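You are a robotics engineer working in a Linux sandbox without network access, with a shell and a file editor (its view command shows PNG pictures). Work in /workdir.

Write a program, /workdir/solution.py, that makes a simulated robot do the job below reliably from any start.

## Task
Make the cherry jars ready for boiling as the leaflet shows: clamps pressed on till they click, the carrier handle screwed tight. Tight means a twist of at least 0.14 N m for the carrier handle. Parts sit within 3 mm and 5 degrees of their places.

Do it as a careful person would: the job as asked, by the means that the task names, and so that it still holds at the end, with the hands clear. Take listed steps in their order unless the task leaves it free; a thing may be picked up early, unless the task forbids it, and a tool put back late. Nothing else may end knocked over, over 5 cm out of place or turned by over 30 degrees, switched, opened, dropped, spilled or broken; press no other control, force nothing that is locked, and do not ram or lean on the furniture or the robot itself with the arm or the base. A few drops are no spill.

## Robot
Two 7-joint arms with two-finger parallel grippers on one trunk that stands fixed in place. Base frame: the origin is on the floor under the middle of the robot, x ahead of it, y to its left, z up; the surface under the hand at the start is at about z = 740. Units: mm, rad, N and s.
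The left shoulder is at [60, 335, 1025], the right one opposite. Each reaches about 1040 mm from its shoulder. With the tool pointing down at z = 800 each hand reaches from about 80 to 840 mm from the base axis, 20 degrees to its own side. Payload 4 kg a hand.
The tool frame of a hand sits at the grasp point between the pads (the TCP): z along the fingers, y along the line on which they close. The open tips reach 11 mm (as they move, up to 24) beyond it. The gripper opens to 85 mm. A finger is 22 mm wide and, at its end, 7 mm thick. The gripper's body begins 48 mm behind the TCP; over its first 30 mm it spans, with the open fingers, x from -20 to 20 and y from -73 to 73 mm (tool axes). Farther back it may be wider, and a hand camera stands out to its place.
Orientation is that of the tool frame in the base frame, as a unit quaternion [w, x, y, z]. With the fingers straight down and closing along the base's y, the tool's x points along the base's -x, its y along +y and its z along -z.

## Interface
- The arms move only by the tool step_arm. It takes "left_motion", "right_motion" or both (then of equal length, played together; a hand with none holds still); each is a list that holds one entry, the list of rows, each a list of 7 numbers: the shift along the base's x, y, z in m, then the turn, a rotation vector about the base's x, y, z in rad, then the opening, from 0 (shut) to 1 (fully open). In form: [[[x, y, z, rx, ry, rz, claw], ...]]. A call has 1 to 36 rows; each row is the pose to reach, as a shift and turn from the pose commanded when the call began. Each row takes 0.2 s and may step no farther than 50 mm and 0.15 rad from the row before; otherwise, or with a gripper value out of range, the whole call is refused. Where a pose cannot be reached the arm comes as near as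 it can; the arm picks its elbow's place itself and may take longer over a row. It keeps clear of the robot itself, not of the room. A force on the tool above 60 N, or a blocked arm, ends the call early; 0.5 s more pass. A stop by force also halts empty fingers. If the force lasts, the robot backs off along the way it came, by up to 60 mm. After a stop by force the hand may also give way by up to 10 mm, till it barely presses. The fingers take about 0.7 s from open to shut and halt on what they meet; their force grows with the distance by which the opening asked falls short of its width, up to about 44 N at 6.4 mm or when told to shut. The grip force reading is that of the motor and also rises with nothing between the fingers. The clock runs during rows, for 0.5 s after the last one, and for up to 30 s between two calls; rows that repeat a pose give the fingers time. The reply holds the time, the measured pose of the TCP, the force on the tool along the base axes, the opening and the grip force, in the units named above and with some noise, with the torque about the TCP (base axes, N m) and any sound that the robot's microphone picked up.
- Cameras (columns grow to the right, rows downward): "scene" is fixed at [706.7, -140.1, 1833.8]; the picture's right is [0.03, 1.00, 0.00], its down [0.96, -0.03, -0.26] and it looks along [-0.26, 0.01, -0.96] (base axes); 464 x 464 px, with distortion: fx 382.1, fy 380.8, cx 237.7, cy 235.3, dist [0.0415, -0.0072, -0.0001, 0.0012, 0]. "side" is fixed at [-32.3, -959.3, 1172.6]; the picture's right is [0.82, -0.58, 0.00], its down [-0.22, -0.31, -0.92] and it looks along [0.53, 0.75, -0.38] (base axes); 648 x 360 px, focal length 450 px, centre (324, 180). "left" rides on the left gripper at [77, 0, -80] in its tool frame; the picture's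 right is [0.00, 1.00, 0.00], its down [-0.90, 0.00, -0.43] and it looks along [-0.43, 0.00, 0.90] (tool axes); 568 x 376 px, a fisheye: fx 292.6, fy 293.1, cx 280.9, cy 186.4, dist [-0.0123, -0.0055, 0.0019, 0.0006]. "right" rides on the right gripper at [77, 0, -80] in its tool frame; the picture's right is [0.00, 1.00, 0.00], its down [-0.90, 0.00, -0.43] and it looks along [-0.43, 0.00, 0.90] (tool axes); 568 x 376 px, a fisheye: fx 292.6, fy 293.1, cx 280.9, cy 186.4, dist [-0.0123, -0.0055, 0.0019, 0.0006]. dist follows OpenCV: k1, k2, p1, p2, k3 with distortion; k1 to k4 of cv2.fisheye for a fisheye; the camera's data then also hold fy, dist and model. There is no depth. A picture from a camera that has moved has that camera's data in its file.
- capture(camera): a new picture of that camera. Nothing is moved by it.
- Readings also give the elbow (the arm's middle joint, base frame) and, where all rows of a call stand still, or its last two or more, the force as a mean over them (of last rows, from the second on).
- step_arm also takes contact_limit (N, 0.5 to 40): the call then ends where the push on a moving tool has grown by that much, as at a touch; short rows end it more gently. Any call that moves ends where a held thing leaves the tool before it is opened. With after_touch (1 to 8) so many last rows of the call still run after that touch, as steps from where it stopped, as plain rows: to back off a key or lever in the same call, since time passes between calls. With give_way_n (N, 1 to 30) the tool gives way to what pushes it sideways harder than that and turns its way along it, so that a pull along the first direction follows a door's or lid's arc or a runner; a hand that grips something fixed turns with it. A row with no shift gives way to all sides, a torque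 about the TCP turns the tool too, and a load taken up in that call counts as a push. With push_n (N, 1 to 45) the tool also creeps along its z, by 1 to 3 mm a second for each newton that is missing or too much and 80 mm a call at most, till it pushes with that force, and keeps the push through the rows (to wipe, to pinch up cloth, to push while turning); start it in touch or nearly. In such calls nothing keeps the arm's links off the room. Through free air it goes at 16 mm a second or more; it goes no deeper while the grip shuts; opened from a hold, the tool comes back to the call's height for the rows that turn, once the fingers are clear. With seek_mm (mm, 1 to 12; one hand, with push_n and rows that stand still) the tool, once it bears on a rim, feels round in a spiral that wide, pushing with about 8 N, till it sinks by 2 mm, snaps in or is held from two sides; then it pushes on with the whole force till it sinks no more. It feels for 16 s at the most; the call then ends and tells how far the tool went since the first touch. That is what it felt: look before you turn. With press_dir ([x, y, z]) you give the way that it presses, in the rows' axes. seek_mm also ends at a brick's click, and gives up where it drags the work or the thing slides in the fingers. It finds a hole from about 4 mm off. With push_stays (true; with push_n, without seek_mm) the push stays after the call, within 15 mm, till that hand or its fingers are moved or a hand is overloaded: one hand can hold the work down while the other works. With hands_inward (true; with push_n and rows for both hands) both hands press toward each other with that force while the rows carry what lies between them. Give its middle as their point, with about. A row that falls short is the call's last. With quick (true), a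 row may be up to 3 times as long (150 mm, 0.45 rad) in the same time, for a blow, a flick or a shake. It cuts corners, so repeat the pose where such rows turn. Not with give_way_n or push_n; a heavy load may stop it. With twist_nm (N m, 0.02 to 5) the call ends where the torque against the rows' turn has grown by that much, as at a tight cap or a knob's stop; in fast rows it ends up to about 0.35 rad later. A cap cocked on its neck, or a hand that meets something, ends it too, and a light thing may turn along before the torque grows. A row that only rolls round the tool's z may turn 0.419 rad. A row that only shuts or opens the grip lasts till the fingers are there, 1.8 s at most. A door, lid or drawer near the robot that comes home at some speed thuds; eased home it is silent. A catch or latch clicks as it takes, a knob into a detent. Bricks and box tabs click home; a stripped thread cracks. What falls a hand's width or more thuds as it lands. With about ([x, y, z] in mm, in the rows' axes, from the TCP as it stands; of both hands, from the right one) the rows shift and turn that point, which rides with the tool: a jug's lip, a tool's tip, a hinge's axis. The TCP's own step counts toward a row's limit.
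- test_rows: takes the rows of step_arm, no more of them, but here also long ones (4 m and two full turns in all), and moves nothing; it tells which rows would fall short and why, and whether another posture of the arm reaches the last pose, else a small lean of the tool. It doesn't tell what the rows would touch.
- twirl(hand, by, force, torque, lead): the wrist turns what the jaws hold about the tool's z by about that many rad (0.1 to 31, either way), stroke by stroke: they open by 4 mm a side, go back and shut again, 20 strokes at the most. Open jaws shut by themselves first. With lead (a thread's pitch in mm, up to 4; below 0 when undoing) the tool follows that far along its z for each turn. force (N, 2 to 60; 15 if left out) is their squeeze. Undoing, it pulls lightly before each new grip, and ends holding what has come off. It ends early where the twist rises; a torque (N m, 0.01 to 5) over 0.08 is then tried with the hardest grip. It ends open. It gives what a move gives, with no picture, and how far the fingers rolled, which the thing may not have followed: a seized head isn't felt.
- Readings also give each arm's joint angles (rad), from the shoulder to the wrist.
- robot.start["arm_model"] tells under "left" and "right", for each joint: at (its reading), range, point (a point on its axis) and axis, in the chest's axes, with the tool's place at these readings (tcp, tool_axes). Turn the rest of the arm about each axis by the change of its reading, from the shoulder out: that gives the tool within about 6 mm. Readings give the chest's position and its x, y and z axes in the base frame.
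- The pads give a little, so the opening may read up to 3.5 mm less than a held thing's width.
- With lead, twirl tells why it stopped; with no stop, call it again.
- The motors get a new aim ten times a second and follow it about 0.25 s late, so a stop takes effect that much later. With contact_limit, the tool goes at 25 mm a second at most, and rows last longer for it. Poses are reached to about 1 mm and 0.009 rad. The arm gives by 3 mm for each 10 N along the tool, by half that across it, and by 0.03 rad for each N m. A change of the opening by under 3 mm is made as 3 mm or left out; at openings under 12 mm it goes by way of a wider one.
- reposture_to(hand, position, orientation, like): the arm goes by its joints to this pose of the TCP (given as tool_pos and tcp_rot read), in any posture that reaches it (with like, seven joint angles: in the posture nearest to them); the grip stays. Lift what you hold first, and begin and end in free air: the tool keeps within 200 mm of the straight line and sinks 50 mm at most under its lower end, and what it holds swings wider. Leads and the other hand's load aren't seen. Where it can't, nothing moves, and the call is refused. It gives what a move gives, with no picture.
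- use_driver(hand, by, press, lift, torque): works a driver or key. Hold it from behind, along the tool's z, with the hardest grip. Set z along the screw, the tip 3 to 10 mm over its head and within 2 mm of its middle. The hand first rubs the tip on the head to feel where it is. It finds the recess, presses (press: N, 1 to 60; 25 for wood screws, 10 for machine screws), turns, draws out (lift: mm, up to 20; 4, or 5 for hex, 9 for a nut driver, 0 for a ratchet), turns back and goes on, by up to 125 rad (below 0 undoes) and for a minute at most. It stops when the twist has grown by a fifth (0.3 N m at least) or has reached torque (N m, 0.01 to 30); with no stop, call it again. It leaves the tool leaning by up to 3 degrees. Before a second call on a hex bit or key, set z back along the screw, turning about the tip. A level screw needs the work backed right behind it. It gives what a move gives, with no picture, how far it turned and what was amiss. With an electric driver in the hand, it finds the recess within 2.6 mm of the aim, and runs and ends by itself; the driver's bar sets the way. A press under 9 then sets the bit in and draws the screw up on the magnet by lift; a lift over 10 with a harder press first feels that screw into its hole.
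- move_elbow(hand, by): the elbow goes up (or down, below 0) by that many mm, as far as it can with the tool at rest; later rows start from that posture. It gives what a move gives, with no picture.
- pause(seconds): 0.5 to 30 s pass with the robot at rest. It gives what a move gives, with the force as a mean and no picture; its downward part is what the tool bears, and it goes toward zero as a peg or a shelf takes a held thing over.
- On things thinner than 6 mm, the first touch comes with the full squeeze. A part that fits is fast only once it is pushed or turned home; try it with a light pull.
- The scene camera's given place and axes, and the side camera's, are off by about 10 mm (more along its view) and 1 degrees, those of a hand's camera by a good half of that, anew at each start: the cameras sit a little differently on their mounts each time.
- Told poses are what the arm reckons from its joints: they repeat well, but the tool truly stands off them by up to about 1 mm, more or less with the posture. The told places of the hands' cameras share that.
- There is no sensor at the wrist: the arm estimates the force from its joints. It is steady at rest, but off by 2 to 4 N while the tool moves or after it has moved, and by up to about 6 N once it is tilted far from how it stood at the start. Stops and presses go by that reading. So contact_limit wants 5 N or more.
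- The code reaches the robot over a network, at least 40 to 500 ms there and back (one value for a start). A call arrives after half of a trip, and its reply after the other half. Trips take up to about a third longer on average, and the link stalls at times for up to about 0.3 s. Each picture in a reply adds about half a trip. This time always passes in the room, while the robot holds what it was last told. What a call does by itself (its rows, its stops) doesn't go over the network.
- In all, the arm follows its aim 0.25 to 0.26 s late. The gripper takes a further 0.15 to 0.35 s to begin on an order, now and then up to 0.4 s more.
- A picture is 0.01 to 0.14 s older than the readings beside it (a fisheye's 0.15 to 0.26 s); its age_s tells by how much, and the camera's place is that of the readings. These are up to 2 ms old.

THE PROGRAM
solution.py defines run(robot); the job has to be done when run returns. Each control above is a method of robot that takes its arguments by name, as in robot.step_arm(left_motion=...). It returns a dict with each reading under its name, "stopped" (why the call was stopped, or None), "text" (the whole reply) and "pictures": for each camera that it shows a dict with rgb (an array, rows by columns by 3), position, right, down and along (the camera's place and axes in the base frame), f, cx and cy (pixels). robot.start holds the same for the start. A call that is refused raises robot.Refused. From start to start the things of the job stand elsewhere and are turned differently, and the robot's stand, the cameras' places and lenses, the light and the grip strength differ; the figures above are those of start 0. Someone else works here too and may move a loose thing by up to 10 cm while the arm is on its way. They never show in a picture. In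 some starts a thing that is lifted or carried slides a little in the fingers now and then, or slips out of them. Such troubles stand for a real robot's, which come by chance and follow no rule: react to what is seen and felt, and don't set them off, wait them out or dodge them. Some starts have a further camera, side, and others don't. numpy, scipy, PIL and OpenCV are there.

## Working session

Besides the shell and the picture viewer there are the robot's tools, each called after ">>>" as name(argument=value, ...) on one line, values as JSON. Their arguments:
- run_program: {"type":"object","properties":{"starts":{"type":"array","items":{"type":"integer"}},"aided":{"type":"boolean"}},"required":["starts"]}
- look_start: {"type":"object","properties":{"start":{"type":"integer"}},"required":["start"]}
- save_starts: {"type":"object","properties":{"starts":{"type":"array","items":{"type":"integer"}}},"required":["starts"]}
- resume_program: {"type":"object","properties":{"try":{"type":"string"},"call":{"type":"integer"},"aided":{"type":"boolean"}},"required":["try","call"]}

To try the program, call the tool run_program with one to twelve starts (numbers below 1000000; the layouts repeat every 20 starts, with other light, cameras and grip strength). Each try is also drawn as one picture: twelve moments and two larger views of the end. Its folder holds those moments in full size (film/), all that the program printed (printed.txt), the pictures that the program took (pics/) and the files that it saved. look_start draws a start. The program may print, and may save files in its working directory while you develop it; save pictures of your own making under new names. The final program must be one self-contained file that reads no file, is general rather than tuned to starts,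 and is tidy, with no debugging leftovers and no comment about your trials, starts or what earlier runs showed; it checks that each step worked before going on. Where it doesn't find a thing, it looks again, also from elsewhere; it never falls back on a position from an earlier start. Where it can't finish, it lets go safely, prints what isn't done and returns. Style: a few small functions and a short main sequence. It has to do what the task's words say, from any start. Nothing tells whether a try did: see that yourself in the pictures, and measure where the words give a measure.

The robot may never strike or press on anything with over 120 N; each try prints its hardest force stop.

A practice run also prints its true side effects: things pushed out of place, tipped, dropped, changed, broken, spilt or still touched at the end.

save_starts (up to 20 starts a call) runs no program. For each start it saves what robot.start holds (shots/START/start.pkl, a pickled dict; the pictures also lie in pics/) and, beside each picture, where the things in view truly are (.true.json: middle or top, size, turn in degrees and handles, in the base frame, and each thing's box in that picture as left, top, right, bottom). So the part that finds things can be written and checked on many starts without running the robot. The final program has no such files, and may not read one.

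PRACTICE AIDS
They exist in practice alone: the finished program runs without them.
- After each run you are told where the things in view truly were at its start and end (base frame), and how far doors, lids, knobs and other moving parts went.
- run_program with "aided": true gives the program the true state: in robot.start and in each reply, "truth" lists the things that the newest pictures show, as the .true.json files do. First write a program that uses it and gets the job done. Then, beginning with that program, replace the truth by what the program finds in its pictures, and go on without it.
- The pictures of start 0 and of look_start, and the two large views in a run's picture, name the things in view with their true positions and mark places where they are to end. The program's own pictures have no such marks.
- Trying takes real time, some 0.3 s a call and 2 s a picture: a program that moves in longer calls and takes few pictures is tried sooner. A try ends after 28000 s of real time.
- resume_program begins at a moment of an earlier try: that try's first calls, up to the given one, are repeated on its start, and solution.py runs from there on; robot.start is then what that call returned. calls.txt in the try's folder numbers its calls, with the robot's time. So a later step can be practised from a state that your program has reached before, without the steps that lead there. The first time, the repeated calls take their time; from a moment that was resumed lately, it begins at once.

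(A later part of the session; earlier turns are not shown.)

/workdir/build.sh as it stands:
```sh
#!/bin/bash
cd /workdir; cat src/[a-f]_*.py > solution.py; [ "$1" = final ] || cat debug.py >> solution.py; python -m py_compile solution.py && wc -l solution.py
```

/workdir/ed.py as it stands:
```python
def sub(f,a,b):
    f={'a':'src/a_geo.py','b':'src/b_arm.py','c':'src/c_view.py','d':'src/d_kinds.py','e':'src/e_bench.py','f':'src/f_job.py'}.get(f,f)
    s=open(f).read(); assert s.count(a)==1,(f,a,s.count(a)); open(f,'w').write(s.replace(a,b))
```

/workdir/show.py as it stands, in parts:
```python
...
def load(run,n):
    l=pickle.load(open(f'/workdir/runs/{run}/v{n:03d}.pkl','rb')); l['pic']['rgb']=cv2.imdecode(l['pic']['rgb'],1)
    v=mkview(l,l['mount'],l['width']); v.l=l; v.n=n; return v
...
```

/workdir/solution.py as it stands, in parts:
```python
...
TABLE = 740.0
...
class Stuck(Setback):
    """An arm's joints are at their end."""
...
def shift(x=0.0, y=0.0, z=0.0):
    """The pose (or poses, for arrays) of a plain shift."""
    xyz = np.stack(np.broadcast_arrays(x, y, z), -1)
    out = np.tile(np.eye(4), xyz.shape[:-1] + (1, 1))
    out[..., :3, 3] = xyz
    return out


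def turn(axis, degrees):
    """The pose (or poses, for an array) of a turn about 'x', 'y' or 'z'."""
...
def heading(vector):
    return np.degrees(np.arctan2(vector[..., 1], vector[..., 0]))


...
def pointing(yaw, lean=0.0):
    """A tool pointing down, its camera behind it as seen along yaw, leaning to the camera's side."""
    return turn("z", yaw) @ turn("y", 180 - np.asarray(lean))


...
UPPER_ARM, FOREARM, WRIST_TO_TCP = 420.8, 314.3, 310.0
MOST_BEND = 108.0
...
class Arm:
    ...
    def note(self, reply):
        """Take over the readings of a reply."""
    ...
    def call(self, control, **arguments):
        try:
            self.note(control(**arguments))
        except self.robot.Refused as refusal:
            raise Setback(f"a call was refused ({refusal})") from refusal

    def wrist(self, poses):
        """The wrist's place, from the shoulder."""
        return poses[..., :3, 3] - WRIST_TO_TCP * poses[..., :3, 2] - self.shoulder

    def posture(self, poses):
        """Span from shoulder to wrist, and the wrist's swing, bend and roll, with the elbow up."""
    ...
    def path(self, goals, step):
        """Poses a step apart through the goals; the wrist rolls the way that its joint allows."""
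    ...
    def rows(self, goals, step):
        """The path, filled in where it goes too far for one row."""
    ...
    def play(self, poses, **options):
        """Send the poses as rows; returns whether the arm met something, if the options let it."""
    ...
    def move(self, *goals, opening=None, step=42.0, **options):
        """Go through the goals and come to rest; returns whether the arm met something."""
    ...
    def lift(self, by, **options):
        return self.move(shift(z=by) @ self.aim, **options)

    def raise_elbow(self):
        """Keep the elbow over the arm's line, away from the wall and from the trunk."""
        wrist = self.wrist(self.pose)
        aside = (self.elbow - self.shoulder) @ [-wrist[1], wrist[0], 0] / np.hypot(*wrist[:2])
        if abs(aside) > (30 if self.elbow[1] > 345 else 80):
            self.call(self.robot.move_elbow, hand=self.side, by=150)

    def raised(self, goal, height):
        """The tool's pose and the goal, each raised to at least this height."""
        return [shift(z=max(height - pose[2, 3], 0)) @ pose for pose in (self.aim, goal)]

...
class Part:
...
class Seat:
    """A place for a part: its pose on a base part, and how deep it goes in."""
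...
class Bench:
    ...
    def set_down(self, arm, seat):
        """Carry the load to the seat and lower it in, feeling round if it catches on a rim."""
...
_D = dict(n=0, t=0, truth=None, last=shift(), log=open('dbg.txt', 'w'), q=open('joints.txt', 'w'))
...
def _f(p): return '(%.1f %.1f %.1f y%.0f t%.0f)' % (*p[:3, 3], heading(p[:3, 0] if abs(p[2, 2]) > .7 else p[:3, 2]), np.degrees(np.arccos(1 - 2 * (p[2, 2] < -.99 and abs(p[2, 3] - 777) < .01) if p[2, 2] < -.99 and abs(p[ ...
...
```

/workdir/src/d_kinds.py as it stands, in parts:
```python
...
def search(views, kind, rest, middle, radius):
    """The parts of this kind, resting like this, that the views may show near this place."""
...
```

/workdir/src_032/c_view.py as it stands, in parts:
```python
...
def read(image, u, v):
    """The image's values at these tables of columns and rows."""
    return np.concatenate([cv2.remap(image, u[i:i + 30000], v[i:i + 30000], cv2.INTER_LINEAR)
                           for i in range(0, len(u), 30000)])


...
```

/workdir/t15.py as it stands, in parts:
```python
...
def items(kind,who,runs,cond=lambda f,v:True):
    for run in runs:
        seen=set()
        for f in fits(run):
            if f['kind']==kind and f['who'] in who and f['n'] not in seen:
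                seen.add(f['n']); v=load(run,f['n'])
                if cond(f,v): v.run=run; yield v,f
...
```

View /workdir/runs/034_start3/film.png

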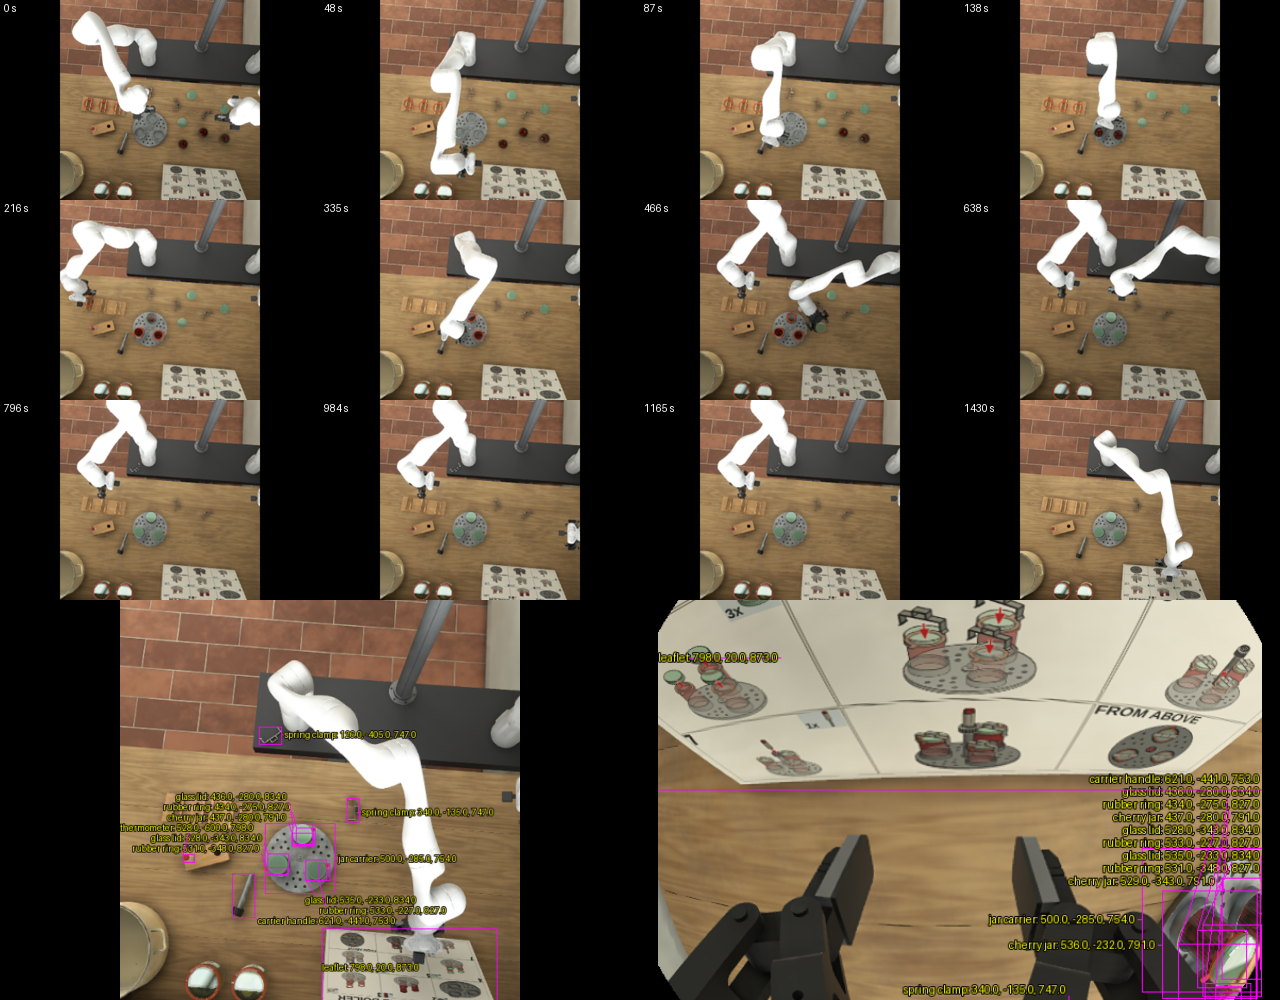

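```bash
cd /workdir && awk '$1>=565 && $1<=672' runs/034_start3/joints.txt; grep -E "^ *(60[0-9]|62[0-9])" runs/034_start3/calls.txt | head -0; awk 'NR>=380 && NR<=400' runs/034_start3/calls.txt | cut -c1-200
```

```text
 565 right (433.8 -277.5 860.1 y116 t12) [ 10.  24. -10. 118.  25.  39.  77.] w56.7 [ 1. -0. -1.]
 567 right (434.5 -277.0 850.9 y116 t12) [ 10.  25.  -9. 118.  26.  38.  76.] w56.7 [-0. -1.  1.]
 568 right (434.5 -277.0 850.9 y116 t12) [ 10.  25.  -9. 118.  26.  38.  76.] w73.8 [-0. -1.  0.]
 570 right (434.4 -276.9 900.9 y116 t12) [  8.  20. -12. 115.  22.  47.  81.] w73.8 [ 1.  0. -2.]
 575 right (300.2 -539.7 930.0 y90 t0) [-38.  10.   4. 119.  -1.  51. 132.] w73.8 [ 1.  0. -1.]
 576 right (300.2 -539.7 930.0 y90 t0) [-38.  10.   4. 119.  -1.  51. 132.] w73.8 [ 1.  0. -1.]
 578 left (309.2 208.8 894.0 y-91 t9) [-12.  10. -32. 131.  -5.  37.  76.] w38.8 [ 2. -1. -1.]
 578 left (309.5 209.1 893.9 y-91 t9) [-12.  10. -32. 131.  -5.  37.  76.] w38.8 [ 2. -1. -2.]
 580 left (302.0 47.2 894.8 y-94 t21) [  4.  19. -38. 126. -11.  27.  63.] w38.8 [ 1. -2. -1.]
 581 left (295.1 -114.1 894.2 y-96 t33) [ 19.  32. -39. 116. -12.  15.  57.] w38.8 [ 1. -0. -2.]
 583 left (295.5 -113.7 894.3 y-96 t33) [ 32.  28. -21. 116. -46.  20.  88.] w38.8 [ 2. -2.  0.]
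 585 left (288.8 -274.7 893.2 y-98 t45) [ 36.  44. -32. 100. -52.  11.  94.] w38.8 [-1. -2.  0.]
 586 left (288.5 -275.3 816.5 y-99 t45) [ 29.  58. -45. 102. -47.  -4. 101.] w38.8 [ 0. -3. -2.]
 587 left (283.4 -276.1 798.4 y-98 t45) [ 28.  62. -47. 102. -45.  -8. 101.] w38.8 [ 0. -3. -1.]
 590 left (283.6 -276.2 766.8 y-99 t45) [ 27.  68. -50. 101. -44. -11. 105.] w38.8 [-1. -2. -1.]
 591 left (283.8 -276.2 765.7 y-99 t45) [ 27.  68. -50. 101. -44. -11. 105.] w22.0 [ 0. -2.  0.]
 597 left (284.0 -276.2 765.9 y-99 t45) [ 47.  55. -15. 102.  63. -21. -20.] w22.0 [ 1. -2. -0.]
 598 left (283.0 -275.7 921.4 y-99 t45) [ 53.  36.  -6. 100. 107. -26. -75.] w22.0 [ 1. -3. -0.]
 600 left (308.9 -248.0 922.2 y-72 t33) [  88.   35.   36.   99.  124.  -29. -127.] w22.0 [ 1. -2.  0.]
 602 left (308.9 -248.2 922.3 y-72 t33) [  67.   32.    3.   98.  164.  -19. -159.] w22.0 [ 1. -3. -2.]
 604 left (333.2 -220.2 921.0 y-44 t19) [  94.   42.   48.   85.  145.  -49. -175.] w22.0 [ 1. -2.  0.]
 605 left (333.3 -220.1 920.9 y-45 t19) [  94.   42.   48.   85.  145.  -49. -175.] w22.0 [ 1. -2.  1.]
 605 left (334.7 -218.7 921.6 y-43 t18) [  96.   43.   52.   84.  143.  -52. -175.] w22.0 [ 2. -2. -1.]
 606 left (334.8 -218.3 931.9 y-43 t18) [  96.   43.   53.   83.  143.  -53. -175.] w22.0 [ 2. -1. -0.]
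 607 left (334.9 -218.1 931.7 y-43 t18) [  96.   43.   53.   83.  143.  -53. -175.] w22.0 [ 2. -1. -0.]
 608 left (331.8 -221.7 932.7 y-65 t20) [  91.   40.   47.   86.  138.  -50. -147.] w22.0 [ 3. -1. -1.]
 610 left (332.7 -222.0 932.5 y-65 t20) [  75.   34.   19.   85.  162.  -43. -165.] w22.0 [ 0. -2. -0.]
 612 left (327.9 -224.9 933.3 y-95 t21) [  64.   36.   10.   83.  154.  -48. -126.] w22.0 [2. 0. 0.]
 613 left (324.8 -230.1 932.7 y-125 t23) [ 54.  42.   1.  71. 154. -62. -97.] w22.0 [ 1. -2. -1.]
 614 left (321.9 -233.4 931.8 y-154 t25) [ 52.  51.  -1.  52. 156. -82. -75.] w22.0 [-0. -3. -2.]
 616 left (317.2 -238.0 932.0 y176 t23) [  58.   63.    5.   27.  157. -104.  -54.] w22.0 [ 1. -2.  0.]
 617 left (314.5 -240.6 932.3 y153 t14) [  66.   62.   18.   27.  156. -104.  -32.] w22.0 [ 2. -1. -0.]
 619 left (310.7 -245.6 933.3 y124 t11) [  71.   62.   26.   27.  157. -104.   -3.] w22.0 [ 2. -2. -1.]
 620 left (307.0 -249.1 932.4 y94 t12) [  74.   63.   33.   25.  156. -106.   25.] w22.0 [ 2. -0.  1.]
 621 left (303.5 -253.3 932.3 y65 t15) [  79.   64.   37.   25.  159. -105.   53.] w22.0 [ 2. -1. -1.]
 623 left (301.4 -255.5 932.4 y46 t24) [  86.   67.   50.   25.  158. -105.   71.] w22.0 [2. 1. 0.]
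 624 left (300.6 -256.9 932.4 y40 t29) [  89.   68.   55.   26.  158. -104.   76.] w22.0 [ 3.  0. -0.]
 624 left (300.8 -256.8 933.4 y40 t29) [  89.   68.   55.   26.  158. -104.   77.] w22.0 [ 2.  0. -0.]
 626 left (300.4 -257.4 980.6 y40 t20) [  86.   62.   53.   26.  154. -106.   79.] w22.0 [ 4. -1.  1.]
 628 left (300.3 -257.4 981.0 y40 t20) [  86.   62.   53.   26.  154. -105.   79.] w39.2 [2. 0. 1.]
 629 left (299.7 -257.1 1031.6 y40 t8) [  80.   56.   49.   24.  148. -108.   81.] w39.2 [ 2. -1. -0.]
 631 left (303.3 -252.3 1024.5 y62 t6) [  79.   56.   50.   25.  144. -108.   61.] w85.0 [ 2. -0.  0.]
 632 left (307.8 -245.7 1014.9 y91 t5) [  78.   58.   52.   26.  140. -110.   33.] w85.0 [ 1. -1. -1.]
 634 left (311.6 -239.0 1006.8 y120 t6) [  77.   58.   54.   28.  136. -110.    6.] w85.0 [ 0. -3.  0.]
 635 left (316.3 -231.7 996.2 y150 t5) [  79.   56.   58.   38.  133. -105.  -17.] w85.0 [ 2. -1. -1.]
 637 left (316.4 -231.8 996.9 y150 t5) [ 73.  52.  31.  37. 154. -99. -25.] w85.0 [ 1. -1.  1.]
 638 left (320.5 -224.7 987.3 y179 t4) [ 76.  50.  36.  46. 150. -94. -50.] w85.0 [ 1. -1. -1.]
 640 left (325.6 -218.3 979.0 y-151 t3) [ 79.  48.  43.  52. 146. -89. -75.] w85.0 [ 2. -1. -2.]
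 641 left (325.6 -217.8 977.8 y-152 t4) [ 72.  46.  23.  52. 160. -85. -81.] w85.0 [ 2. -1. -2.]
 642 left (329.4 -211.5 969.8 y-122 t3) [  76.   45.   33.   58.  154.  -82. -106.] w85.0 [ 2. -1. -1.]
 644 left (333.2 -204.4 960.6 y-93 t2) [  80.   46.   41.   61.  151.  -81. -132.] w85.0 [ 2. -2.  0.]
 645 left (333.2 -204.8 960.6 y-93 t2) [  71.   43.   18.   60.  166.  -77. -141.] w85.0 [ 1. -1. -1.]
 647 left (338.4 -197.2 950.3 y-64 t1) [  80.   46.   41.   62.  151.  -80. -161.] w85.0 [ 1. -2.  1.]
 648 left (338.2 -197.5 950.6 y-64 t1) [  72.   43.   23.   62.  164.  -77. -168.] w85.0 [ 1. -1. -0.]
 650 left (342.3 -191.4 941.2 y-35 t0) [  90.   58.   75.   63.  125.  -92. -175.] w85.0 [-0. -0. -0.]
 651 left (342.5 -191.2 941.2 y-35 t0) [  90.   58.   75.   63.  125.  -92. -175.] w85.0 [-0. -0. -0.]
 652 left (343.6 -188.5 939.1 y-27 t0) [  89.   78.  115.   64.   91. -117. -175.] w85.0 [ 2. -0.  1.]
 653 left (343.6 -188.3 938.5 y-27 t0) [  89.   77.  113.   64.   92. -116. -175.] w85.0 [ 1. -2. -1.]
 654 left (343.6 -187.8 938.6 y-27 t0) [  90.   74.  108.   64.   97. -112. -175.] w85.0 [ 2. -2. -1.]
 655 left (343.6 -186.8 938.6 y-26 t0) [  89.   78.  115.   65.   91. -117. -175.] w85.0 [ 2. -1.  0.]
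 656 left (342.8 -185.1 961.7 y-27 t1) [  89.   75.  114.   63.   93. -118. -175.] w85.0 [ 3. -2. -0.]
 669 left (278.8 -270.1 973.6 y-20 t10) [ 83.  45.  22.  55.  -8.  76. -46.] w85.0 [ 3. -1.  1.]
 670 left (279.5 -270.1 934.4 y-20 t10) [ 83.  46.  22.  60.  -9.  69. -46.] w85.0 [ 2. -2.  1.]
380 513.7 s step_arm
381 515.5 s step_arm
382 516.6 s step_arm
383 516.7 s capture
384 520.8 s step_arm
385 521.9 s step_arm
386 522.0 s capture
387 523.1 s step_arm
388 523.1 s capture
389 525.7 s step_arm
390 527.7 s step_arm
391 532.0 s step_arm
392 532.8 s step_arm
393 533.7 s step_arm
394 533.8 s capture
395 534.9 s step_arm
396 534.9 s capture
397 536.0 s step_arm
398 537.9 s step_arm
399 539.2 s step_arm
400 540.4 s step_arm
```

```bash
cd /workdir && for d in runs/0{23,24,25,31,32,33,34}_start*; do python - "$d" <<'E'
import sys,re
d=sys.argv[1]
try: L=open(d+'/joints.txt').read().splitlines()
except: sys.exit()
neg=[]
for l in L:
    m=re.search(r'\[([^\]]*)\]',l); q=[float(x) for x in m.group(1).split()]
    if q[5]<0: neg.append((l.split()[0],l.split()[1],q[5]))
if neg: print(d,len(neg),neg[0],neg[-1],min(n[2] for n in neg))
E
done; grep -l "refused" runs/0{2,3}*_start*/dbg.txt; grep -c "did not get there" runs/0{31,32}_start*/dbg.txt | grep -v ":0"
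```

```text
runs/024_start49 4 ('449', 'left', -5.0) ('459', 'left', -6.0) -10.0
runs/025_start63 5 ('470', 'left', -3.0) ('481', 'left', -15.0) -15.0
runs/031_start83 4 ('441', 'left', -8.0) ('450', 'left', -19.0) -19.0
runs/033_start14 9 ('253', 'left', -11.0) ('266', 'left', -43.0) -43.0
runs/034_start3 49 ('586', 'left', -4.0) ('656', 'left', -118.0) -118.0
runs/034_start3/dbg.txt
```

```bash
cd /workdir && awk '$2>=574 && $2<=628' runs/034_start3/calls.txt; for r in "024_start49 440 475" "025_start63 460 495" "031_start83 432 465" "033_start14 245 280"; do set -- $r; echo $1; awk -v a=$2 -v b=$3 '$1>=a && $1<=b' runs/$1/joints.txt | cut -c1-95; done
```

```text
421 574.7 s step_arm
422 576.4 s step_arm
423 577.7 s step_arm
424 578.5 s move_elbow
425 579.9 s step_arm
426 581.2 s step_arm
427 583.3 s move_elbow
428 584.6 s step_arm
429 585.8 s step_arm
430 585.8 s capture
431 587.0 s step_arm
432 587.0 s capture
433 589.6 s step_arm
434 591.2 s step_arm
435 596.6 s move_elbow
436 598.5 s step_arm
437 600.1 s step_arm
438 602.4 s move_elbow
439 603.8 s step_arm
440 604.6 s move_elbow
441 605.4 s step_arm
442 606.1 s step_arm
443 607.1 s move_elbow
444 608.4 s step_arm
445 610.2 s move_elbow
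446 611.5 s step_arm
447 612.9 s step_arm
448 614.2 s step_arm
449 615.8 s step_arm
450 617.3 s step_arm
451 618.6 s step_arm
452 620.0 s step_arm
453 621.3 s step_arm
454 622.7 s step_arm
455 623.6 s step_arm
456 624.4 s step_arm
457 626.3 s step_arm
458 627.7 s step_arm
024_start49
 440 left (411.3 -123.9 816.3 y0 t0) [ 48.  49.  -7.  76.   7.  55. -57.] w30.8 [ 0. -0. -1.]
 442 left (410.4 -121.1 893.9 y13 t6) [ 45.  45.  -7.  68.  -1.  70. -63.] w38.9 [0. 1. 1.]
 444 left (410.7 -116.4 894.9 y39 t19) [ 38.  45.  -7.  72. -15.  67. -76.] w38.9 [ 1. -1.  1.]
 445 left (410.4 -111.3 893.4 y64 t32) [ 28.  40. -11.  89. -33.  51. -79.] w38.9 [-0.  1.  0.]
 446 left (410.5 -105.1 893.5 y90 t45) [ 10.  39. -32. 111. -64.  20. -63.] w38.9 [1. 1. 2.]
 448 left (411.2 -106.7 816.5 y90 t45) [  0.  57. -49. 112. -73.   1. -41.] w38.9 [0. 2. 1.]
 449 left (411.6 -106.1 798.2 y90 t45) [ -2.  63. -54. 112. -70.  -5. -40.] w38.9 [-0.  1.  3.]
 452 left (411.0 -106.3 766.2 y89 t45) [ -4.  71. -57. 111. -63. -10. -41.] w38.9 [1. 1. 2.]
 454 left (411.0 -106.3 766.3 y89 t45) [ -4.  71. -57. 111. -63. -10. -41.] w22.0 [1. 1. 2.]
 459 left (411.7 -106.7 766.1 y89 t45) [   3.   63.  -43.  111.   46.   -6. -156.] w22.0 [1. 1.
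 461 left (410.4 -105.9 922.1 y89 t45) [  -8.   51.  -66.  109.   32.   16. -152.] w22.0 [1. 1.
 465 left (410.3 -106.7 921.5 y90 t45) [ 18.  33. -19. 110. -67.  30. -64.] w22.0 [0. 2. 2.]
 467 left (429.6 -94.9 920.9 y62 t33) [ 28.  39.  -6.  85. -34.  59. -76.] w22.0 [1. 1. 2.]
 468 left (448.1 -82.0 921.7 y35 t22) [ 33.  45.  -5.  65. -18.  77. -67.] w22.0 [ 0. -0. -1.]
 470 left (466.3 -70.8 922.7 y8 t10) [ 38.  47.  -6.  60.  -4.  81. -49.] w22.0 [1. 0. 1.]
 471 left (484.2 -58.4 921.5 y-19 t1) [ 39.  41.  -8.  70.   7.  68. -28.] w22.0 [ 0. -1.  1.]
 472 left (502.5 -46.3 921.0 y-46 t13) [ 30.  35. -16.  84.  11.  49.  -3.] w22.0 [ 0.  1. -1.]
 474 left (520.5 -34.7 921.8 y-73 t25) [  8.  37. -35.  91.   8.  37.  34.] w22.0 [1. 1. 1.]
025_start63
 460 right (299.9 -540.4 930.2 y90 t0) [-42.  10.  -1. 119.   0.  51. 131.] w74.7 [-2.  1. -1.]
 461 left (310.6 208.0 894.7 y-92 t9) [-11.  10. -30. 131.  -5.  38.  76.] w39.7 [-1.  0.  1.]
 462 left (310.3 208.7 894.3 y-92 t9) [-11.  11. -30. 131.  -6.  38.  77.] w39.7 [-1.  0.  2.]
 464 left (301.6 47.7 893.9 y-94 t21) [  4.  20. -38. 126. -12.  27.  66.] w39.7 [-0. -1.  1.]
 465 left (295.2 -113.8 894.1 y-97 t33) [ 19.  32. -39. 116. -14.  15.  59.] w39.7 [-2. -1.  1.
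 467 left (294.3 -113.3 893.9 y-97 t33) [ 33.  28. -20. 116. -47.  21.  90.] w39.7 [-1. -2.  1.
 468 left (287.8 -275.3 893.8 y-99 t45) [ 36.  43. -30. 100. -54.  12.  96.] w39.7 [-2. -1.  1.
 470 left (287.5 -274.9 816.1 y-99 t45) [ 29.  58. -45. 101. -51.  -3. 105.] w39.7 [ 0. -0. -0.
 472 left (285.0 -274.9 798.0 y-98 t45) [ 28.  62. -48. 102. -49.  -8. 105.] w39.7 [-1. -1. -0.
 475 left (285.3 -275.2 765.9 y-98 t45) [ 26.  69. -52. 102. -48. -13. 110.] w39.7 [-0. -1.  0.
 476 left (285.5 -275.2 766.0 y-98 t45) [ 26.  69. -52. 102. -48. -13. 110.] w22.0 [-0. -1.  1.
 481 left (285.6 -275.0 765.8 y-98 t45) [ 41.  57. -24. 102.  56. -15.  -9.] w22.0 [-1. -3.  0.
 483 left (284.9 -274.9 922.7 y-97 t45) [ 22.  52. -60.  99.  58.  16.  -9.] w22.0 [ 0. -3.  2.
 488 left (285.1 -274.8 921.9 y-97 t45) [ 38.  39. -29. 100. -50.  14.  87.] w22.0 [-2. -1.  0.
 489 left (309.9 -247.5 921.7 y-71 t32) [ 80.  33.  23.  98. -42.  23.  42.] w22.0 [-2. -1.  1.
 491 left (333.2 -220.3 921.9 y-44 t20) [ 95.  42.  49.  85. -35.  49.   5.] w22.0 [0. 0. 2.]
 492 left (334.1 -220.1 921.3 y-44 t20) [ 82.  37.  24.  85. -11.  43. -13.] w22.0 [-2. -1.  1.
 494 left (356.8 -191.6 921.2 y-17 t6) [ 77.  44.  29.  69. -17.  67. -33.] w22.0 [-1. -0.  0.]
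 495 left (381.5 -164.4 921.7 y9 t7) [ 67.  48.  29.  61. -27.  81. -49.] w22.0 [-0. -0.  1.]
031_start83
 432 left (310.7 207.2 893.9 y-92 t9) [-11.  11. -32. 131.  -4.  38.  76.] w39.2 [-2.  0.  2.]
 433 left (305.2 44.7 894.2 y-95 t21) [  4.  20. -38. 125. -11.  27.  65.] w39.2 [-2.  2.  2.]
 434 left (300.0 -117.7 894.6 y-98 t33) [ 19.  33. -40. 114. -12.  17.  59.] w39.2 [-2.  1.  2.
 436 left (299.9 -117.1 894.0 y-98 t33) [ 30.  29. -22. 114. -41.  21.  86.] w39.2 [-4. -0.  2.
 438 left (294.0 -280.1 893.6 y-100 t45) [ 36.  44. -30.  97. -47.  15.  90.] w39.2 [-4.  0.  0
 439 left (294.0 -279.4 816.1 y-100 t45) [ 30.  57. -41.  99. -45.   2.  98.] w39.2 [-3. -0.  3
 441 left (284.1 -276.3 798.7 y-97 t45) [ 28.  61. -47. 102. -44.  -8.  98.] w39.2 [-4. -0.  2.
 443 left (284.0 -276.9 766.4 y-97 t45) [ 27.  68. -50. 102. -42. -12. 102.] w39.2 [-3.  0.  1.
 445 left (284.0 -276.9 766.3 y-97 t45) [ 27.  68. -50. 102. -42. -12. 102.] w22.0 [-3.  1.  1.
 450 left (283.8 -276.7 766.2 y-97 t45) [ 46.  56. -17. 102.  60. -19. -18.] w22.0 [-3. -1.  2.
 452 left (284.1 -276.1 921.9 y-97 t45) [ 20.  56. -66.  99.  68.  21. -16.] w22.0 [-3. -0.  2.
 457 left (283.8 -276.4 921.5 y-97 t45) [ 39.  39. -27. 100. -52.  15.  89.] w22.0 [-3. -1.  2.
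 459 left (308.7 -248.6 922.0 y-71 t32) [ 81.  33.  24.  98. -43.  24.  42.] w22.0 [-4. -2.  1.
 460 left (334.1 -221.2 922.6 y-44 t19) [ 95.  42.  49.  85. -34.  49.   3.] w22.0 [-3. -1.  2.
 462 left (334.6 -220.7 921.6 y-44 t20) [ 82.  37.  25.  84. -12.  44. -13.] w22.0 [-2.  0.  1.
 463 left (358.5 -193.5 921.8 y-17 t6) [ 77.  44.  30.  69. -18.  67. -32.] w22.0 [-1.  0.  1.]
 465 left (384.1 -164.9 921.9 y10 t7) [ 67.  48.  30.  61. -28.  81. -48.] w22.0 [-0.  0.  0.]
033_start14
 246 left (387.7 -309.5 838.6 y51 t23) [ 59.  64.  17.  43. -40.  73. -91.] w57.3 [-1.  0.  0.]
 247 left (384.2 -304.1 838.3 y25 t9) [ 62.  72.  21.  21. -28.  90. -80.] w57.3 [-0.  2.  0.]
 248 left (387.1 -311.6 837.8 y-1 t6) [ 70.  69.  25.  28. -18.  82. -58.] w57.3 [-0. -1. -0.]
 250 left (387.9 -313.4 838.0 y-27 t21) [ 80.  58.  27.  59. -11.  50. -35.] w57.3 [-0.  0. -0.
 251 left (388.0 -314.0 838.3 y-53 t36) [ 73.  49.  13.  85.  -5.  13. -10.] w57.3 [-0.  0.  0.
 253 left (389.2 -314.7 837.9 y-79 t50) [ 39.  54. -26.  95.  19. -11.  12.] w57.3 [1. 0. 2.]
 255 left (387.8 -314.8 838.0 y-79 t50) [ 49.  51. -10.  96.  47. -17. -24.] w57.3 [ 1. -1.  0.
 256 left (388.8 -315.2 837.8 y-105 t65) [ 32.  64. -20.  83.  94. -41. -39.] w57.3 [-2.  0.  3
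 257 left (388.9 -315.8 837.2 y-105 t65) [ 32.  64. -20.  83.  94. -40. -39.] w57.3 [-1.  1.  3
 259 left (388.7 -315.0 793.1 y-105 t65) [ 32.  69. -20.  81.  92. -40. -33.] w57.3 [1. 1. 2.]
 262 left (388.2 -315.8 767.2 y-105 t65) [ 32.  72. -21.  80.  91. -41. -30.] w57.3 [-0.  2.  4
 263 left (388.2 -315.8 767.1 y-105 t65) [ 32.  72. -21.  80.  91. -41. -30.] w74.3 [-0.  2.  3
 264 left (388.2 -315.2 817.2 y-105 t65) [ 32.  66. -20.  83.  93. -41. -35.] w74.3 [0. 2. 2.]
 266 left (388.3 -315.3 947.8 y-105 t65) [ 33.  52. -18.  83. 101. -43. -54.] w74.3 [1. 0. 2.]
 274 left (373.3 328.9 948.2 y-90 t0) [-23.  10. -27. 117.   5.  54.  84.] w74.3 [1. 0. 1.]
 275 left (314.8 329.7 884.7 y-90 t0) [-23.  10. -26. 133.   7.  39.  83.] w74.3 [ 0. -1.  0.]
 279 right (363.7 -376.7 883.8 y-38 t1) [-23.  16. -18. 125.   8.  41. -38.] w84.8 [ 0. -1.  1.
```

```bash
cd /workdir && cp -r src src_034 && ./build.sh && cat >> solution.py <<'E'

def do_job(bench):
    arm = bench.left; arm.opening = 0
    print(arm.joints.round())
    def tryit(name, pose, flip=False, nolike=False):
        _, swing, bend, roll = arm.posture(pose)
        like = [-arm.sign * heading(arm.wrist(pose)), 35, 0, 95, 0, bend, arm.sign * (180 - roll)]
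        q = np.roll(Rotation.from_matrix(pose[:3, :3]).as_quat(), 1)
        kw = {} if nolike else dict(like=np.radians(like).tolist())
        try:
            arm.note(bench.robot.reposture_to(hand='left', position=pose[:3, 3].tolist(), orientation=q.tolist(), **kw))
            print(name, 'OK', arm.joints.round(), _D['t']); return True
        except bench.robot.Refused as r:
            print(name, 'refused', r, np.round(like)); return False
    here = arm.pose[:3, 3]
    opts = [('here', arm.pose), ('here up', shift(z=80) @ arm.pose),
            ('here vertical', shift(*here + [0, 0, 60]) @ pointing(-45)),
            ('front', shift(480, 0, 1000) @ pointing(0)), ('front90', shift(480, 0, 1000) @ pointing(-90)), ('rest', shift(z=100) @ arm.rest)]
    for name, pose in opts:
        if tryit(name, pose): break
E
sed -n '/^def run/,$p' solution.py | head -5
```

```text
1316 solution.py
def run(robot):
    bench = Bench(robot)
    try:
        do_job(bench)
        print("The jars are ready for boiling.")
```

>>> resume_program(try="034_start3", call=442)

```text
start 3: the program ran to its end; ended at 606 s after 6 calls; force stops 0; side effects: pre bow1 is still touched; picture: runs/035_start3/film.png
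truly, at the start (base frame, mm): jar carrier middle [500.0, -285.0, 754.0], turned 86.0 degrees; cherry jar middle [576.0, -86.0, 781.0], turned 102.0 degrees; rubber ring middle [383.0, -488.0, 763.0], turned -94.0 degrees; glass lid middle [271.0, -45.0, 745.0], turned -30.0 degrees; cherry jar middle [500.0, 27.0, 781.0], turned 105.0 degrees; rubber ring middle [377.0, -578.0, 763.0], turned -94.0 degrees; glass lid middle [447.0, -93.0, 745.0], turned -122.0 degrees; cherry jar middle [525.0, 153.0, 781.0], turned 174.0 degrees; rubber ring middle [372.0, -668.0, 763.0], turned -94.0 degrees; glass lid middle [344.0, 162.0, 745.0], turned 1.0 degrees; thermometer middle [528.0, -600.0, 798.0], turned -71.0 degrees; spring clamp middle [281.0, -304.0, 747.0], turned 172.0 degrees; spring clamp middle [387.0, 55.0, 747.0], turned -47.0 degrees; spring clamp middle [340.0, -135.0, 747.0], turned -176.0 degrees; carrier handle middle [598.0, -435.0, 754.0], turned -118.0 degrees; holder block middle [515.0, -562.0, 757.0], turned -71.0 degrees
truly, at the end (base frame, mm): jar carrier middle [500.0, -285.0, 754.0], turned 86.0 degrees; cherry jar middle [529.0, -343.0, 791.0], turned 178.0 degrees; rubber ring middle [531.0, -348.0, 827.0], turned 27.0 degrees; glass lid middle [535.0, -233.0, 834.0], turned 78.0 degrees; cherry jar middle [536.0, -232.0, 791.0], turned 127.0 degrees; rubber ring middle [533.0, -227.0, 827.0], turned -153.0 degrees; glass lid middle [528.0, -343.0, 834.0], turned 55.0 degrees; cherry jar middle [437.0, -280.0, 791.0], turned -138.0 degrees; rubber ring middle [434.0, -275.0, 827.0], turned -153.0 degrees; glass lid middle [436.0, -280.0, 834.0], turned -165.0 degrees; thermometer middle [528.0, -600.0, 798.0], turned -71.0 degrees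; spring clamp middle [348.0, -229.0, 902.0], turned -132.0 degrees; spring clamp middle [387.0, 55.0, 747.0], turned -47.0 degrees; spring clamp middle [340.0, -135.0, 747.0], turned -176.0 degrees; carrier handle middle [598.0, -435.0, 754.0], turned -118.0 degrees; ring board middle [383.0, -578.0, 751.0], turned -94.0 degrees
[  96.   43.   53.   83.  143.  -53. -175.]
here refused it found no way there; nothing moved [ 67.  35.   0.  95.   0.  47. -30.]
here up refused it found no way there; nothing moved [ 67.  35.   0.  95.   0.  59. -28.]
here vertical refused it found no way there; nothing moved [ 64.  35.   0.  95.   0.  87. 161.]
front refused it found no way there; nothing moved [ 39.  35.   0.  95.   0.  78. 141.]
front90 refused it found no way there; nothing moved [  39.   35.    0.   95.    0.   78. -129.]
rest refused it found no way there; nothing moved [ 1. 35.  0. 95.  0. 61. 89.]
The jars are ready for boiling.
```

```bash
cd /workdir && python - <<'E'
import glob,re,numpy as np
for side in ('left','right'):
    Q=[];per={}
    for d in glob.glob('runs/03[124]_start*'):
        for l in open(d+'/joints.txt'):
            if l.split()[1]!=side: continue
            q=[float(x) for x in re.search(r'\[([^\]]*)\]',l).group(1).split()]
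            Q.append(q); per[d]=min(per.get(d,999),q[5])
    Q=np.array(Q); print(side,len(Q),[(t,int((Q[:,5]<t).sum())) for t in (0,10,15,20,25,30)])
    print(sorted((v,k[5:]) for k,v in per.items())[:14])
    s=Q[(Q[:,5]<25)&(Q[:,5]>0)]; print('q3',np.percentile(s[:,2],[0,10,50,90,100]),'q5',np.percentile(s[:,4],[0,10,50,90,100]))
E
```

```text
left 4055 [(0, 53), (10, 56), (15, 62), (20, 72), (25, 82), (30, 113)]
[(-118.0, '034_start3'), (-19.0, '031_start83'), (4.0, '031_start77'), (7.0, '034_start27'), (13.0, '032_start90'), (21.0, '032_start92'), (23.0, '032_start88'), (25.0, '032_start93'), (26.0, '031_start80'), (26.0, '032_start89'), (28.0, '032_start91'), (30.0, '031_start65'), (30.0, '031_start81'), (30.0, '032_start85')]
q3 [-66.  -39.2 -22.   42.2  58. ] q5 [-52.  -46.2 -14.   10.8  68. ]
right 8491 [(0, 0), (10, 6), (15, 10), (20, 15), (25, 33), (30, 136)]
[(1.0, '031_start76'), (5.0, '031_start62'), (14.0, '032_start88'), (18.0, '032_start93'), (19.0, '034_start27'), (20.0, '031_start80'), (22.0, '032_start87'), (23.0, '032_start89'), (24.0, '034_start3'), (25.0, '031_start81'), (25.0, '031_start82'), (25.0, '031_start83'), (25.0, '032_start86'), (25.0, '032_start95')]
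q3 [ 1.   5.2 24.  48.8 56. ] q5 [-38.  -22.4  19.   67.   78. ]
```

```bash
cd /workdir && python - <<'E'
import re
for d,side in (('031_start76','right'),('031_start62','right'),('031_start77','left'),('034_start27','left'),('032_start90','left')):
    L=[l.rstrip() for l in open('runs/'+d+'/joints.txt') if l.split()[1]==side]
    q6=[float(re.search(r'\[([^\]]*)\]',l).group(1).split()[5]) for l in L]
    i=min(range(len(L)),key=q6.__getitem__); print(d); print('\n'.join(x[:92] for x in L[max(i-4,0):i+5]))
E
```

```text
031_start76
 637 right (437.0 183.0 766.2 y134 t45) [ 26.  70. -20.  59. -29.  64. 116.] w22.0 [ 2. -1. 
 641 right (478.5 39.7 862.7 y180 t45) [ 90.  45.  43. 112.  50.  14.  70.] w22.0 [-0. -0. -
 642 right (478.5 40.0 862.3 y180 t45) [ 90.  45.  43. 112.  50.  13.  70.] w22.0 [ 0.  0. -
 643 right (478.6 39.9 812.2 y180 t45) [ 92.  54.  47. 113.  50.   5.  64.] w22.0 [ 0. -1.  
 646 right (478.4 40.8 787.3 y180 t45) [ 94.  59.  49. 113.  48.   1.  62.] w22.0 [ 0. -0.  
 648 right (478.5 40.7 787.3 y180 t45) [ 94.  59.  49. 113.  48.   1.  62.] w39.2 [ 1. -0.  
 649 right (478.8 40.3 837.0 y180 t45) [ 91.  50.  45. 113.  51.   9.  66.] w39.2 [ 1. -2. -
 653 right (478.9 40.4 836.8 y180 t45) [ 75.  43.  20. 112.  81.  26.  41.] w39.2 [-1. -1. -
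 657 right (492.2 39.8 839.2 y57 t14) [45. 56.  5. 56. -0. 82. 16.] w39.2 [ 2. -2.  0.]
031_start62
 829 right (473.1 55.6 938.0 y172 t33) [63. 32.  6. 94. 38. 47. 89.] w22.0 [-1. -2. -1.]
 830 right (472.6 39.8 937.2 y-180 t45) [ 77.  31.  21. 109.  59.  33.  71.] w22.0 [-0. -1. 
 831 right (472.7 40.0 937.2 y-180 t45) [ 77.  31.  21. 109.  59.  33.  71.] w22.0 [-0. -1. 
 833 right (471.8 40.0 812.7 y-179 t45) [ 88.  51.  39. 113.  74.  12.  42.] w22.0 [ 1. -1. 
 836 right (473.2 40.0 787.3 y-179 t45) [ 92.  57.  45. 113.  78.   5.  34.] w22.0 [ 1. -1. 
 837 right (473.3 39.9 787.3 y-179 t45) [ 92.  57.  45. 113.  78.   5.  34.] w39.2 [ 1. -1. 
 838 right (473.9 39.9 837.4 y-179 t45) [ 85.  45.  34. 113.  71.  17.  49.] w39.2 [ 1. -1. 
 842 right (474.0 40.1 837.2 y-179 t45) [ 75.  43.  18. 112.  81.  27.  42.] w39.2 [ 1. -2. 
 846 right (483.6 39.8 909.7 y65 t16) [48. 53. 12. 50. -3. 92. 25.] w39.2 [ 0.  0. -2.]
031_start77
 501 left (315.6 329.1 885.1 y-90 t0) [-20.  10. -23. 133.   6.  38.  83.] w39.1 [1. 1. 0.]
 544 left (358.1 267.4 876.6 y-69 t7) [-14.  15. -22. 129.  -2.  33.  64.] w39.1 [ 0.  1. -0
 545 left (358.3 267.3 876.6 y-69 t8) [-14.  15. -22. 129.  -2.  33.  64.] w39.1 [ 0.  0. -0
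 547 left (415.3 184.3 866.6 y-42 t17) [  4.  19. -15. 129.  -8.  18.  32.] w39.1 [ 1. -0.  
 548 left (472.2 101.9 854.8 y-14 t27) [ 52.  26.  22. 126. -14.   4.  -5.] w39.1 [ 1. -1. -
 550 left (529.7 19.0 844.2 y13 t37) [ 86.  53.  58. 105. -29.  21. -37.] w39.1 [2. 0. 1.]
 554 left (529.9 19.5 844.1 y13 t37) [  54.   40.    4.  104.   63.   35. -118.] w39.1 [ 2. 
 556 left (572.4 -42.7 834.5 y34 t45) [  58.   57.    5.   72.   48.   62. -118.] w39.1 [ 0.
 557 left (572.3 -42.9 815.8 y34 t45) [  59.   59.    5.   72.   48.   60. -120.] w39.1 [ 2.
034_start27
 617 left (585.0 -28.1 837.7 y-109 t12) [ 31.  61. -25.  50.  32.  79.  56.] w57.8 [-3. -0. 
 619 left (583.5 -26.5 838.1 y-82 t1) [ 23.  56. -25.  59.  22.  67.  36.] w57.8 [-4.  0. -1
 620 left (583.9 -26.3 838.3 y-55 t15) [ 20.  48. -21.  78.  16.  42.  13.] w57.8 [-1.  1. -
 622 left (582.6 -26.5 838.3 y-29 t28) [ 36.  41.   0.  97.  14.  14. -19.] w57.8 [-2. -0. -
 623 left (582.2 -26.5 837.8 y-2 t41) [ 74.  50.  42. 102.   1.   7. -51.] w57.8 [-1. -2. -4
 627 left (582.2 -26.7 838.0 y-2 t42) [  52.   44.    6.  101.   81.   25. -120.] w57.8 [-1.
 628 left (580.2 -26.5 837.9 y25 t55) [  63.   56.    9.   85.   65.   54. -130.] w57.8 [-1.
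 630 left (580.7 -26.0 837.6 y45 t65) [  65.   71.   12.   58.   52.   80. -127.] w57.8 [ 0.
 630 left (580.9 -25.9 837.6 y45 t65) [  65.   70.   12.   59.   52.   80. -127.] w57.8 [ 0.
032_start90
 506 left (475.5 -157.1 920.3 y77 t27) [  30.   44.  -14.   73.  -18.   52. -107.] w22.0 [ 0
 507 left (488.5 -150.7 921.9 y90 t45) [ 12.  44. -32.  91. -36.  28. -93.] w22.0 [-0. -0. -
 508 left (488.4 -150.9 921.6 y90 t45) [ 12.  44. -32.  91. -36.  28. -93.] w22.0 [ 0. -0. -
 510 left (487.7 -150.5 812.3 y91 t45) [ 10.  57. -36.  94. -37.  15. -81.] w22.0 [ 1. -0. -
 514 left (488.2 -150.3 786.5 y90 t45) [  9.  61. -38.  94. -37.  13. -79.] w22.0 [ 1. -0. -
 515 left (488.2 -150.3 786.5 y90 t45) [  9.  61. -38.  94. -37.  13. -79.] w39.2 [ 1. -0. -
 516 left (487.8 -150.7 836.6 y90 t45) [ 11.  54. -35.  94. -38.  18. -83.] w39.2 [-1. -1. -
 521 left (488.0 -151.1 964.4 y90 t45) [ 15.  39. -27.  89. -37.  34. -96.] w39.2 [ 1. -1. -
 531 left (383.8 328.5 963.8 y-90 t0) [-24.  10. -27. 114.   5.  58.  84.] w39.2 [-1. -1.  2
```

```bash
cd /workdir && python - <<'E'
s=open('solution.py').read()
s=s[:s.index("    for name, pose in opts:")]+"""    tryit('nolike', shift(480, -80, 990) @ pointing(90, 45), nolike=True) or tryit('nolike2', shift(480, 0, 1000) @ pointing(0), nolike=True)
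    print(arm.elbow)
    for name, pose in opts[3:]:
        if tryit(name, pose): break
"""
open('solution.py','w').write(s)
E
```

```text
(no output)
```

>>> resume_program(try="034_start3", call=442)

```text
start 3: the program ran to its end; ended at 615 s after 5 calls; force stops 0; side effects: pre bow1 is still touched; picture: runs/036_start3/film.png
truly, at the start (base frame, mm): jar carrier middle [500.0, -285.0, 754.0], turned 86.0 degrees; cherry jar middle [576.0, -86.0, 781.0], turned 102.0 degrees; rubber ring middle [383.0, -488.0, 763.0], turned -94.0 degrees; glass lid middle [271.0, -45.0, 745.0], turned -30.0 degrees; cherry jar middle [500.0, 27.0, 781.0], turned 105.0 degrees; rubber ring middle [377.0, -578.0, 763.0], turned -94.0 degrees; glass lid middle [447.0, -93.0, 745.0], turned -122.0 degrees; cherry jar middle [525.0, 153.0, 781.0], turned 174.0 degrees; rubber ring middle [372.0, -668.0, 763.0], turned -94.0 degrees; glass lid middle [344.0, 162.0, 745.0], turned 1.0 degrees; thermometer middle [528.0, -600.0, 798.0], turned -71.0 degrees; spring clamp middle [281.0, -304.0, 747.0], turned 172.0 degrees; spring clamp middle [387.0, 55.0, 747.0], turned -47.0 degrees; spring clamp middle [340.0, -135.0, 747.0], turned -176.0 degrees; carrier handle middle [598.0, -435.0, 754.0], turned -118.0 degrees; holder block middle [515.0, -562.0, 757.0], turned -71.0 degrees
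truly, at the end (base frame, mm): jar carrier middle [500.0, -285.0, 754.0], turned 86.0 degrees; cherry jar middle [529.0, -343.0, 791.0], turned 178.0 degrees; rubber ring middle [531.0, -348.0, 827.0], turned 27.0 degrees; glass lid middle [535.0, -233.0, 834.0], turned 78.0 degrees; cherry jar middle [536.0, -232.0, 791.0], turned 127.0 degrees; rubber ring middle [533.0, -227.0, 827.0], turned -153.0 degrees; glass lid middle [528.0, -343.0, 834.0], turned 55.0 degrees; cherry jar middle [437.0, -280.0, 791.0], turned -138.0 degrees; rubber ring middle [434.0, -275.0, 827.0], turned -153.0 degrees; glass lid middle [436.0, -280.0, 834.0], turned -165.0 degrees; thermometer middle [528.0, -600.0, 798.0], turned -71.0 degrees; spring clamp middle [473.0, 0.0, 967.0], turned 91.0 degrees; spring clamp middle [387.0, 55.0, 747.0], turned -47.0 degrees; spring clamp middle [340.0, -135.0, 747.0], turned -176.0 degrees; carrier handle middle [598.0, -435.0, 754.0], turned -118.0 degrees; ring board middle [383.0, -578.0, 751.0], turned -94.0 degrees
[  96.   43.   53.   83.  143.  -53. -175.]
nolike refused it found no way there; nothing moved [ 56.  35.   0.  95.   0. 138.  53.]
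nolike2 OK [ 67.  40.  57.  71. 147. -85. -14.] 615.0
[ 178.    80.2 1342.1]
front refused it found no way there; nothing moved [ 39.  35.   0.  95.   0.  78. 141.]
front90 refused it found no way there; nothing moved [  39.   35.    0.   95.    0.   78. -129.]
rest refused it found no way there; nothing moved [ 1. 35.  0. 95.  0. 61. 89.]
The jars are ready for boiling.
```

```bash
cd /workdir && python - <<'E'
from ed import sub
sub('b', '''        self.opening = self.opening if opening is None else opening
        poses = self.rows(goals, step) if goals else [self.aim]
''', '''        if goals and self.joints[5] < LEAST_BEND:
            self.raise_elbow()
        self.opening = self.opening if opening is None else opening
        poses = self.rows(goals, step) if goals else [self.aim]
''')
sub('b', "MOST_BEND = 108.0\n", "LEAST_BEND, MOST_BEND = 25.0, 108.0\n")
sub('b', '''        """Keep the elbow over the arm's line, away from the wall and from the trunk."""
''', '''        """Keep the elbow over the arm's line: away from wall and trunk, and so that the wrist stays bent."""
''')
sub('b', '''        if abs(aside) > (30 if self.elbow[1] > 345 else 80):
''', '''        if self.joints[5] > 0 and abs(aside) > (30 if self.elbow[1] > 345 or self.joints[5] < LEAST_BEND else 80):
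''')
sub('b', '''    def unwind(self, goal, height):
        """Go up over the height, across joint by joint into the usual posture, and down to the goal."""
        up, across = self.raised(goal, height + 50)
        with suppress(Stuck):
            self.move(up)
        *_, pose = self.path([across], 1000)
        _, _, bend, roll = self.posture(pose)
        like = [-self.sign * heading(self.wrist(pose)), 35, 0, 95, 0, bend, self.sign * (180 - roll)]
        quaternion = np.roll(Rotation.from_matrix(pose[:3, :3]).as_quat(), 1)
        self.call(self.robot.reposture_to, hand=self.side, position=pose[:3, 3].tolist(),
                  orientation=quaternion.tolist(), like=np.radians(like).tolist())
        self.move(goal)
''', '''    def reposture(self, pose, like):
        quaternion = np.roll(Rotation.from_matrix(pose[:3, :3]).as_quat(), 1)
        self.call(self.robot.reposture_to, hand=self.side, position=pose[:3, 3].tolist(),
                  orientation=quaternion.tolist(), like=np.radians(like).tolist())

    def bend_back(self):
        """Swing the tool through the forearm's line, so that the wrist bends the usual way again."""
        hinge = shift(z=-WRIST_TO_TCP) @ turn("z", 180 - self.sign * self.joints[6])
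        swung = self.pose @ hinge @ turn("y", LEAST_BEND - self.joints[5]) @ inv(hinge)
        self.reposture(self.raised(swung, self.pose[2, 3])[1], [*self.joints[:5], LEAST_BEND, self.joints[6]])

    def unwind(self, goal, height):
        """Go up over the height, across joint by joint into the usual posture, and down to the goal."""
        up, across = self.raised(goal, height + 50)
        with suppress(Stuck):
            self.move(up)
        if self.joints[5] < 0:
            self.bend_back()
        *_, pose = self.path([across], 1000)
        _, _, bend, roll = self.posture(pose)
        self.reposture(pose, [-self.sign * heading(self.wrist(pose)), 35, 0, 95, 0, bend, self.sign * (180 - roll)])
        self.move(goal)
''')
sub('b', '''                self.play(poses[i:i + stretch])
''', '''                self.play(poses[i:i + stretch])
                if self.joints[5] < 0:
                    raise Stuck(f"the {self.side} wrist bends the wrong way")
''')
sub('b', '''    def wrist(self, poses):''', '''    @property
    def holding(self):
        return self.load and abs(self.width - self.load.width) < 4 and "left the tool" not in self.stopped

    def wrist(self, poses):''')
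sub('f', '''            if load and abs(arm.width - load.width) < 4 and "left the tool" not in arm.stopped:
                with suppress(Setback):
                    self.set_down(arm, Seat(Part(None, load.origin), shift(), 30))
''', '''            if arm.holding:
                with suppress(Setback):
                    self.put_back(arm)
''')
sub('f', '''    def let_go(self):''', '''    def put_back(self, arm):
        """Set the load down where it came from or, failing that, on what is right below it."""
        try:
            self.set_down(arm, Seat(Part(None, arm.load.origin), shift(), 30))
        except Setback:
            if arm.holding:
                arm.lift(TABLE - arm.pose[2, 3], contact_limit=5)

    def let_go(self):''')
E
awk 'length>120' src/*.py; ./build.sh && cat >> solution.py <<'E'

def do_job(bench):
    arm = bench.left; arm.opening = 0
    print(arm.joints.round())
    _bb = Arm.bend_back
    def bb(self):
        _bb(self); print('bent back', self.joints.round(), _f(self.pose), _D['t'])
    Arm.bend_back = bb
    arm.unwind(shift(460, -100, 900) @ pointing(90, 45), 920)
    print(arm.joints.round(), _f(arm.pose), _D['t'])
    arm.lift(TABLE - arm.pose[2, 3], contact_limit=5)
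    print(arm.joints.round(), _f(arm.pose), _D['t'], arm.stopped)
E
```

```text
1342 solution.py
```

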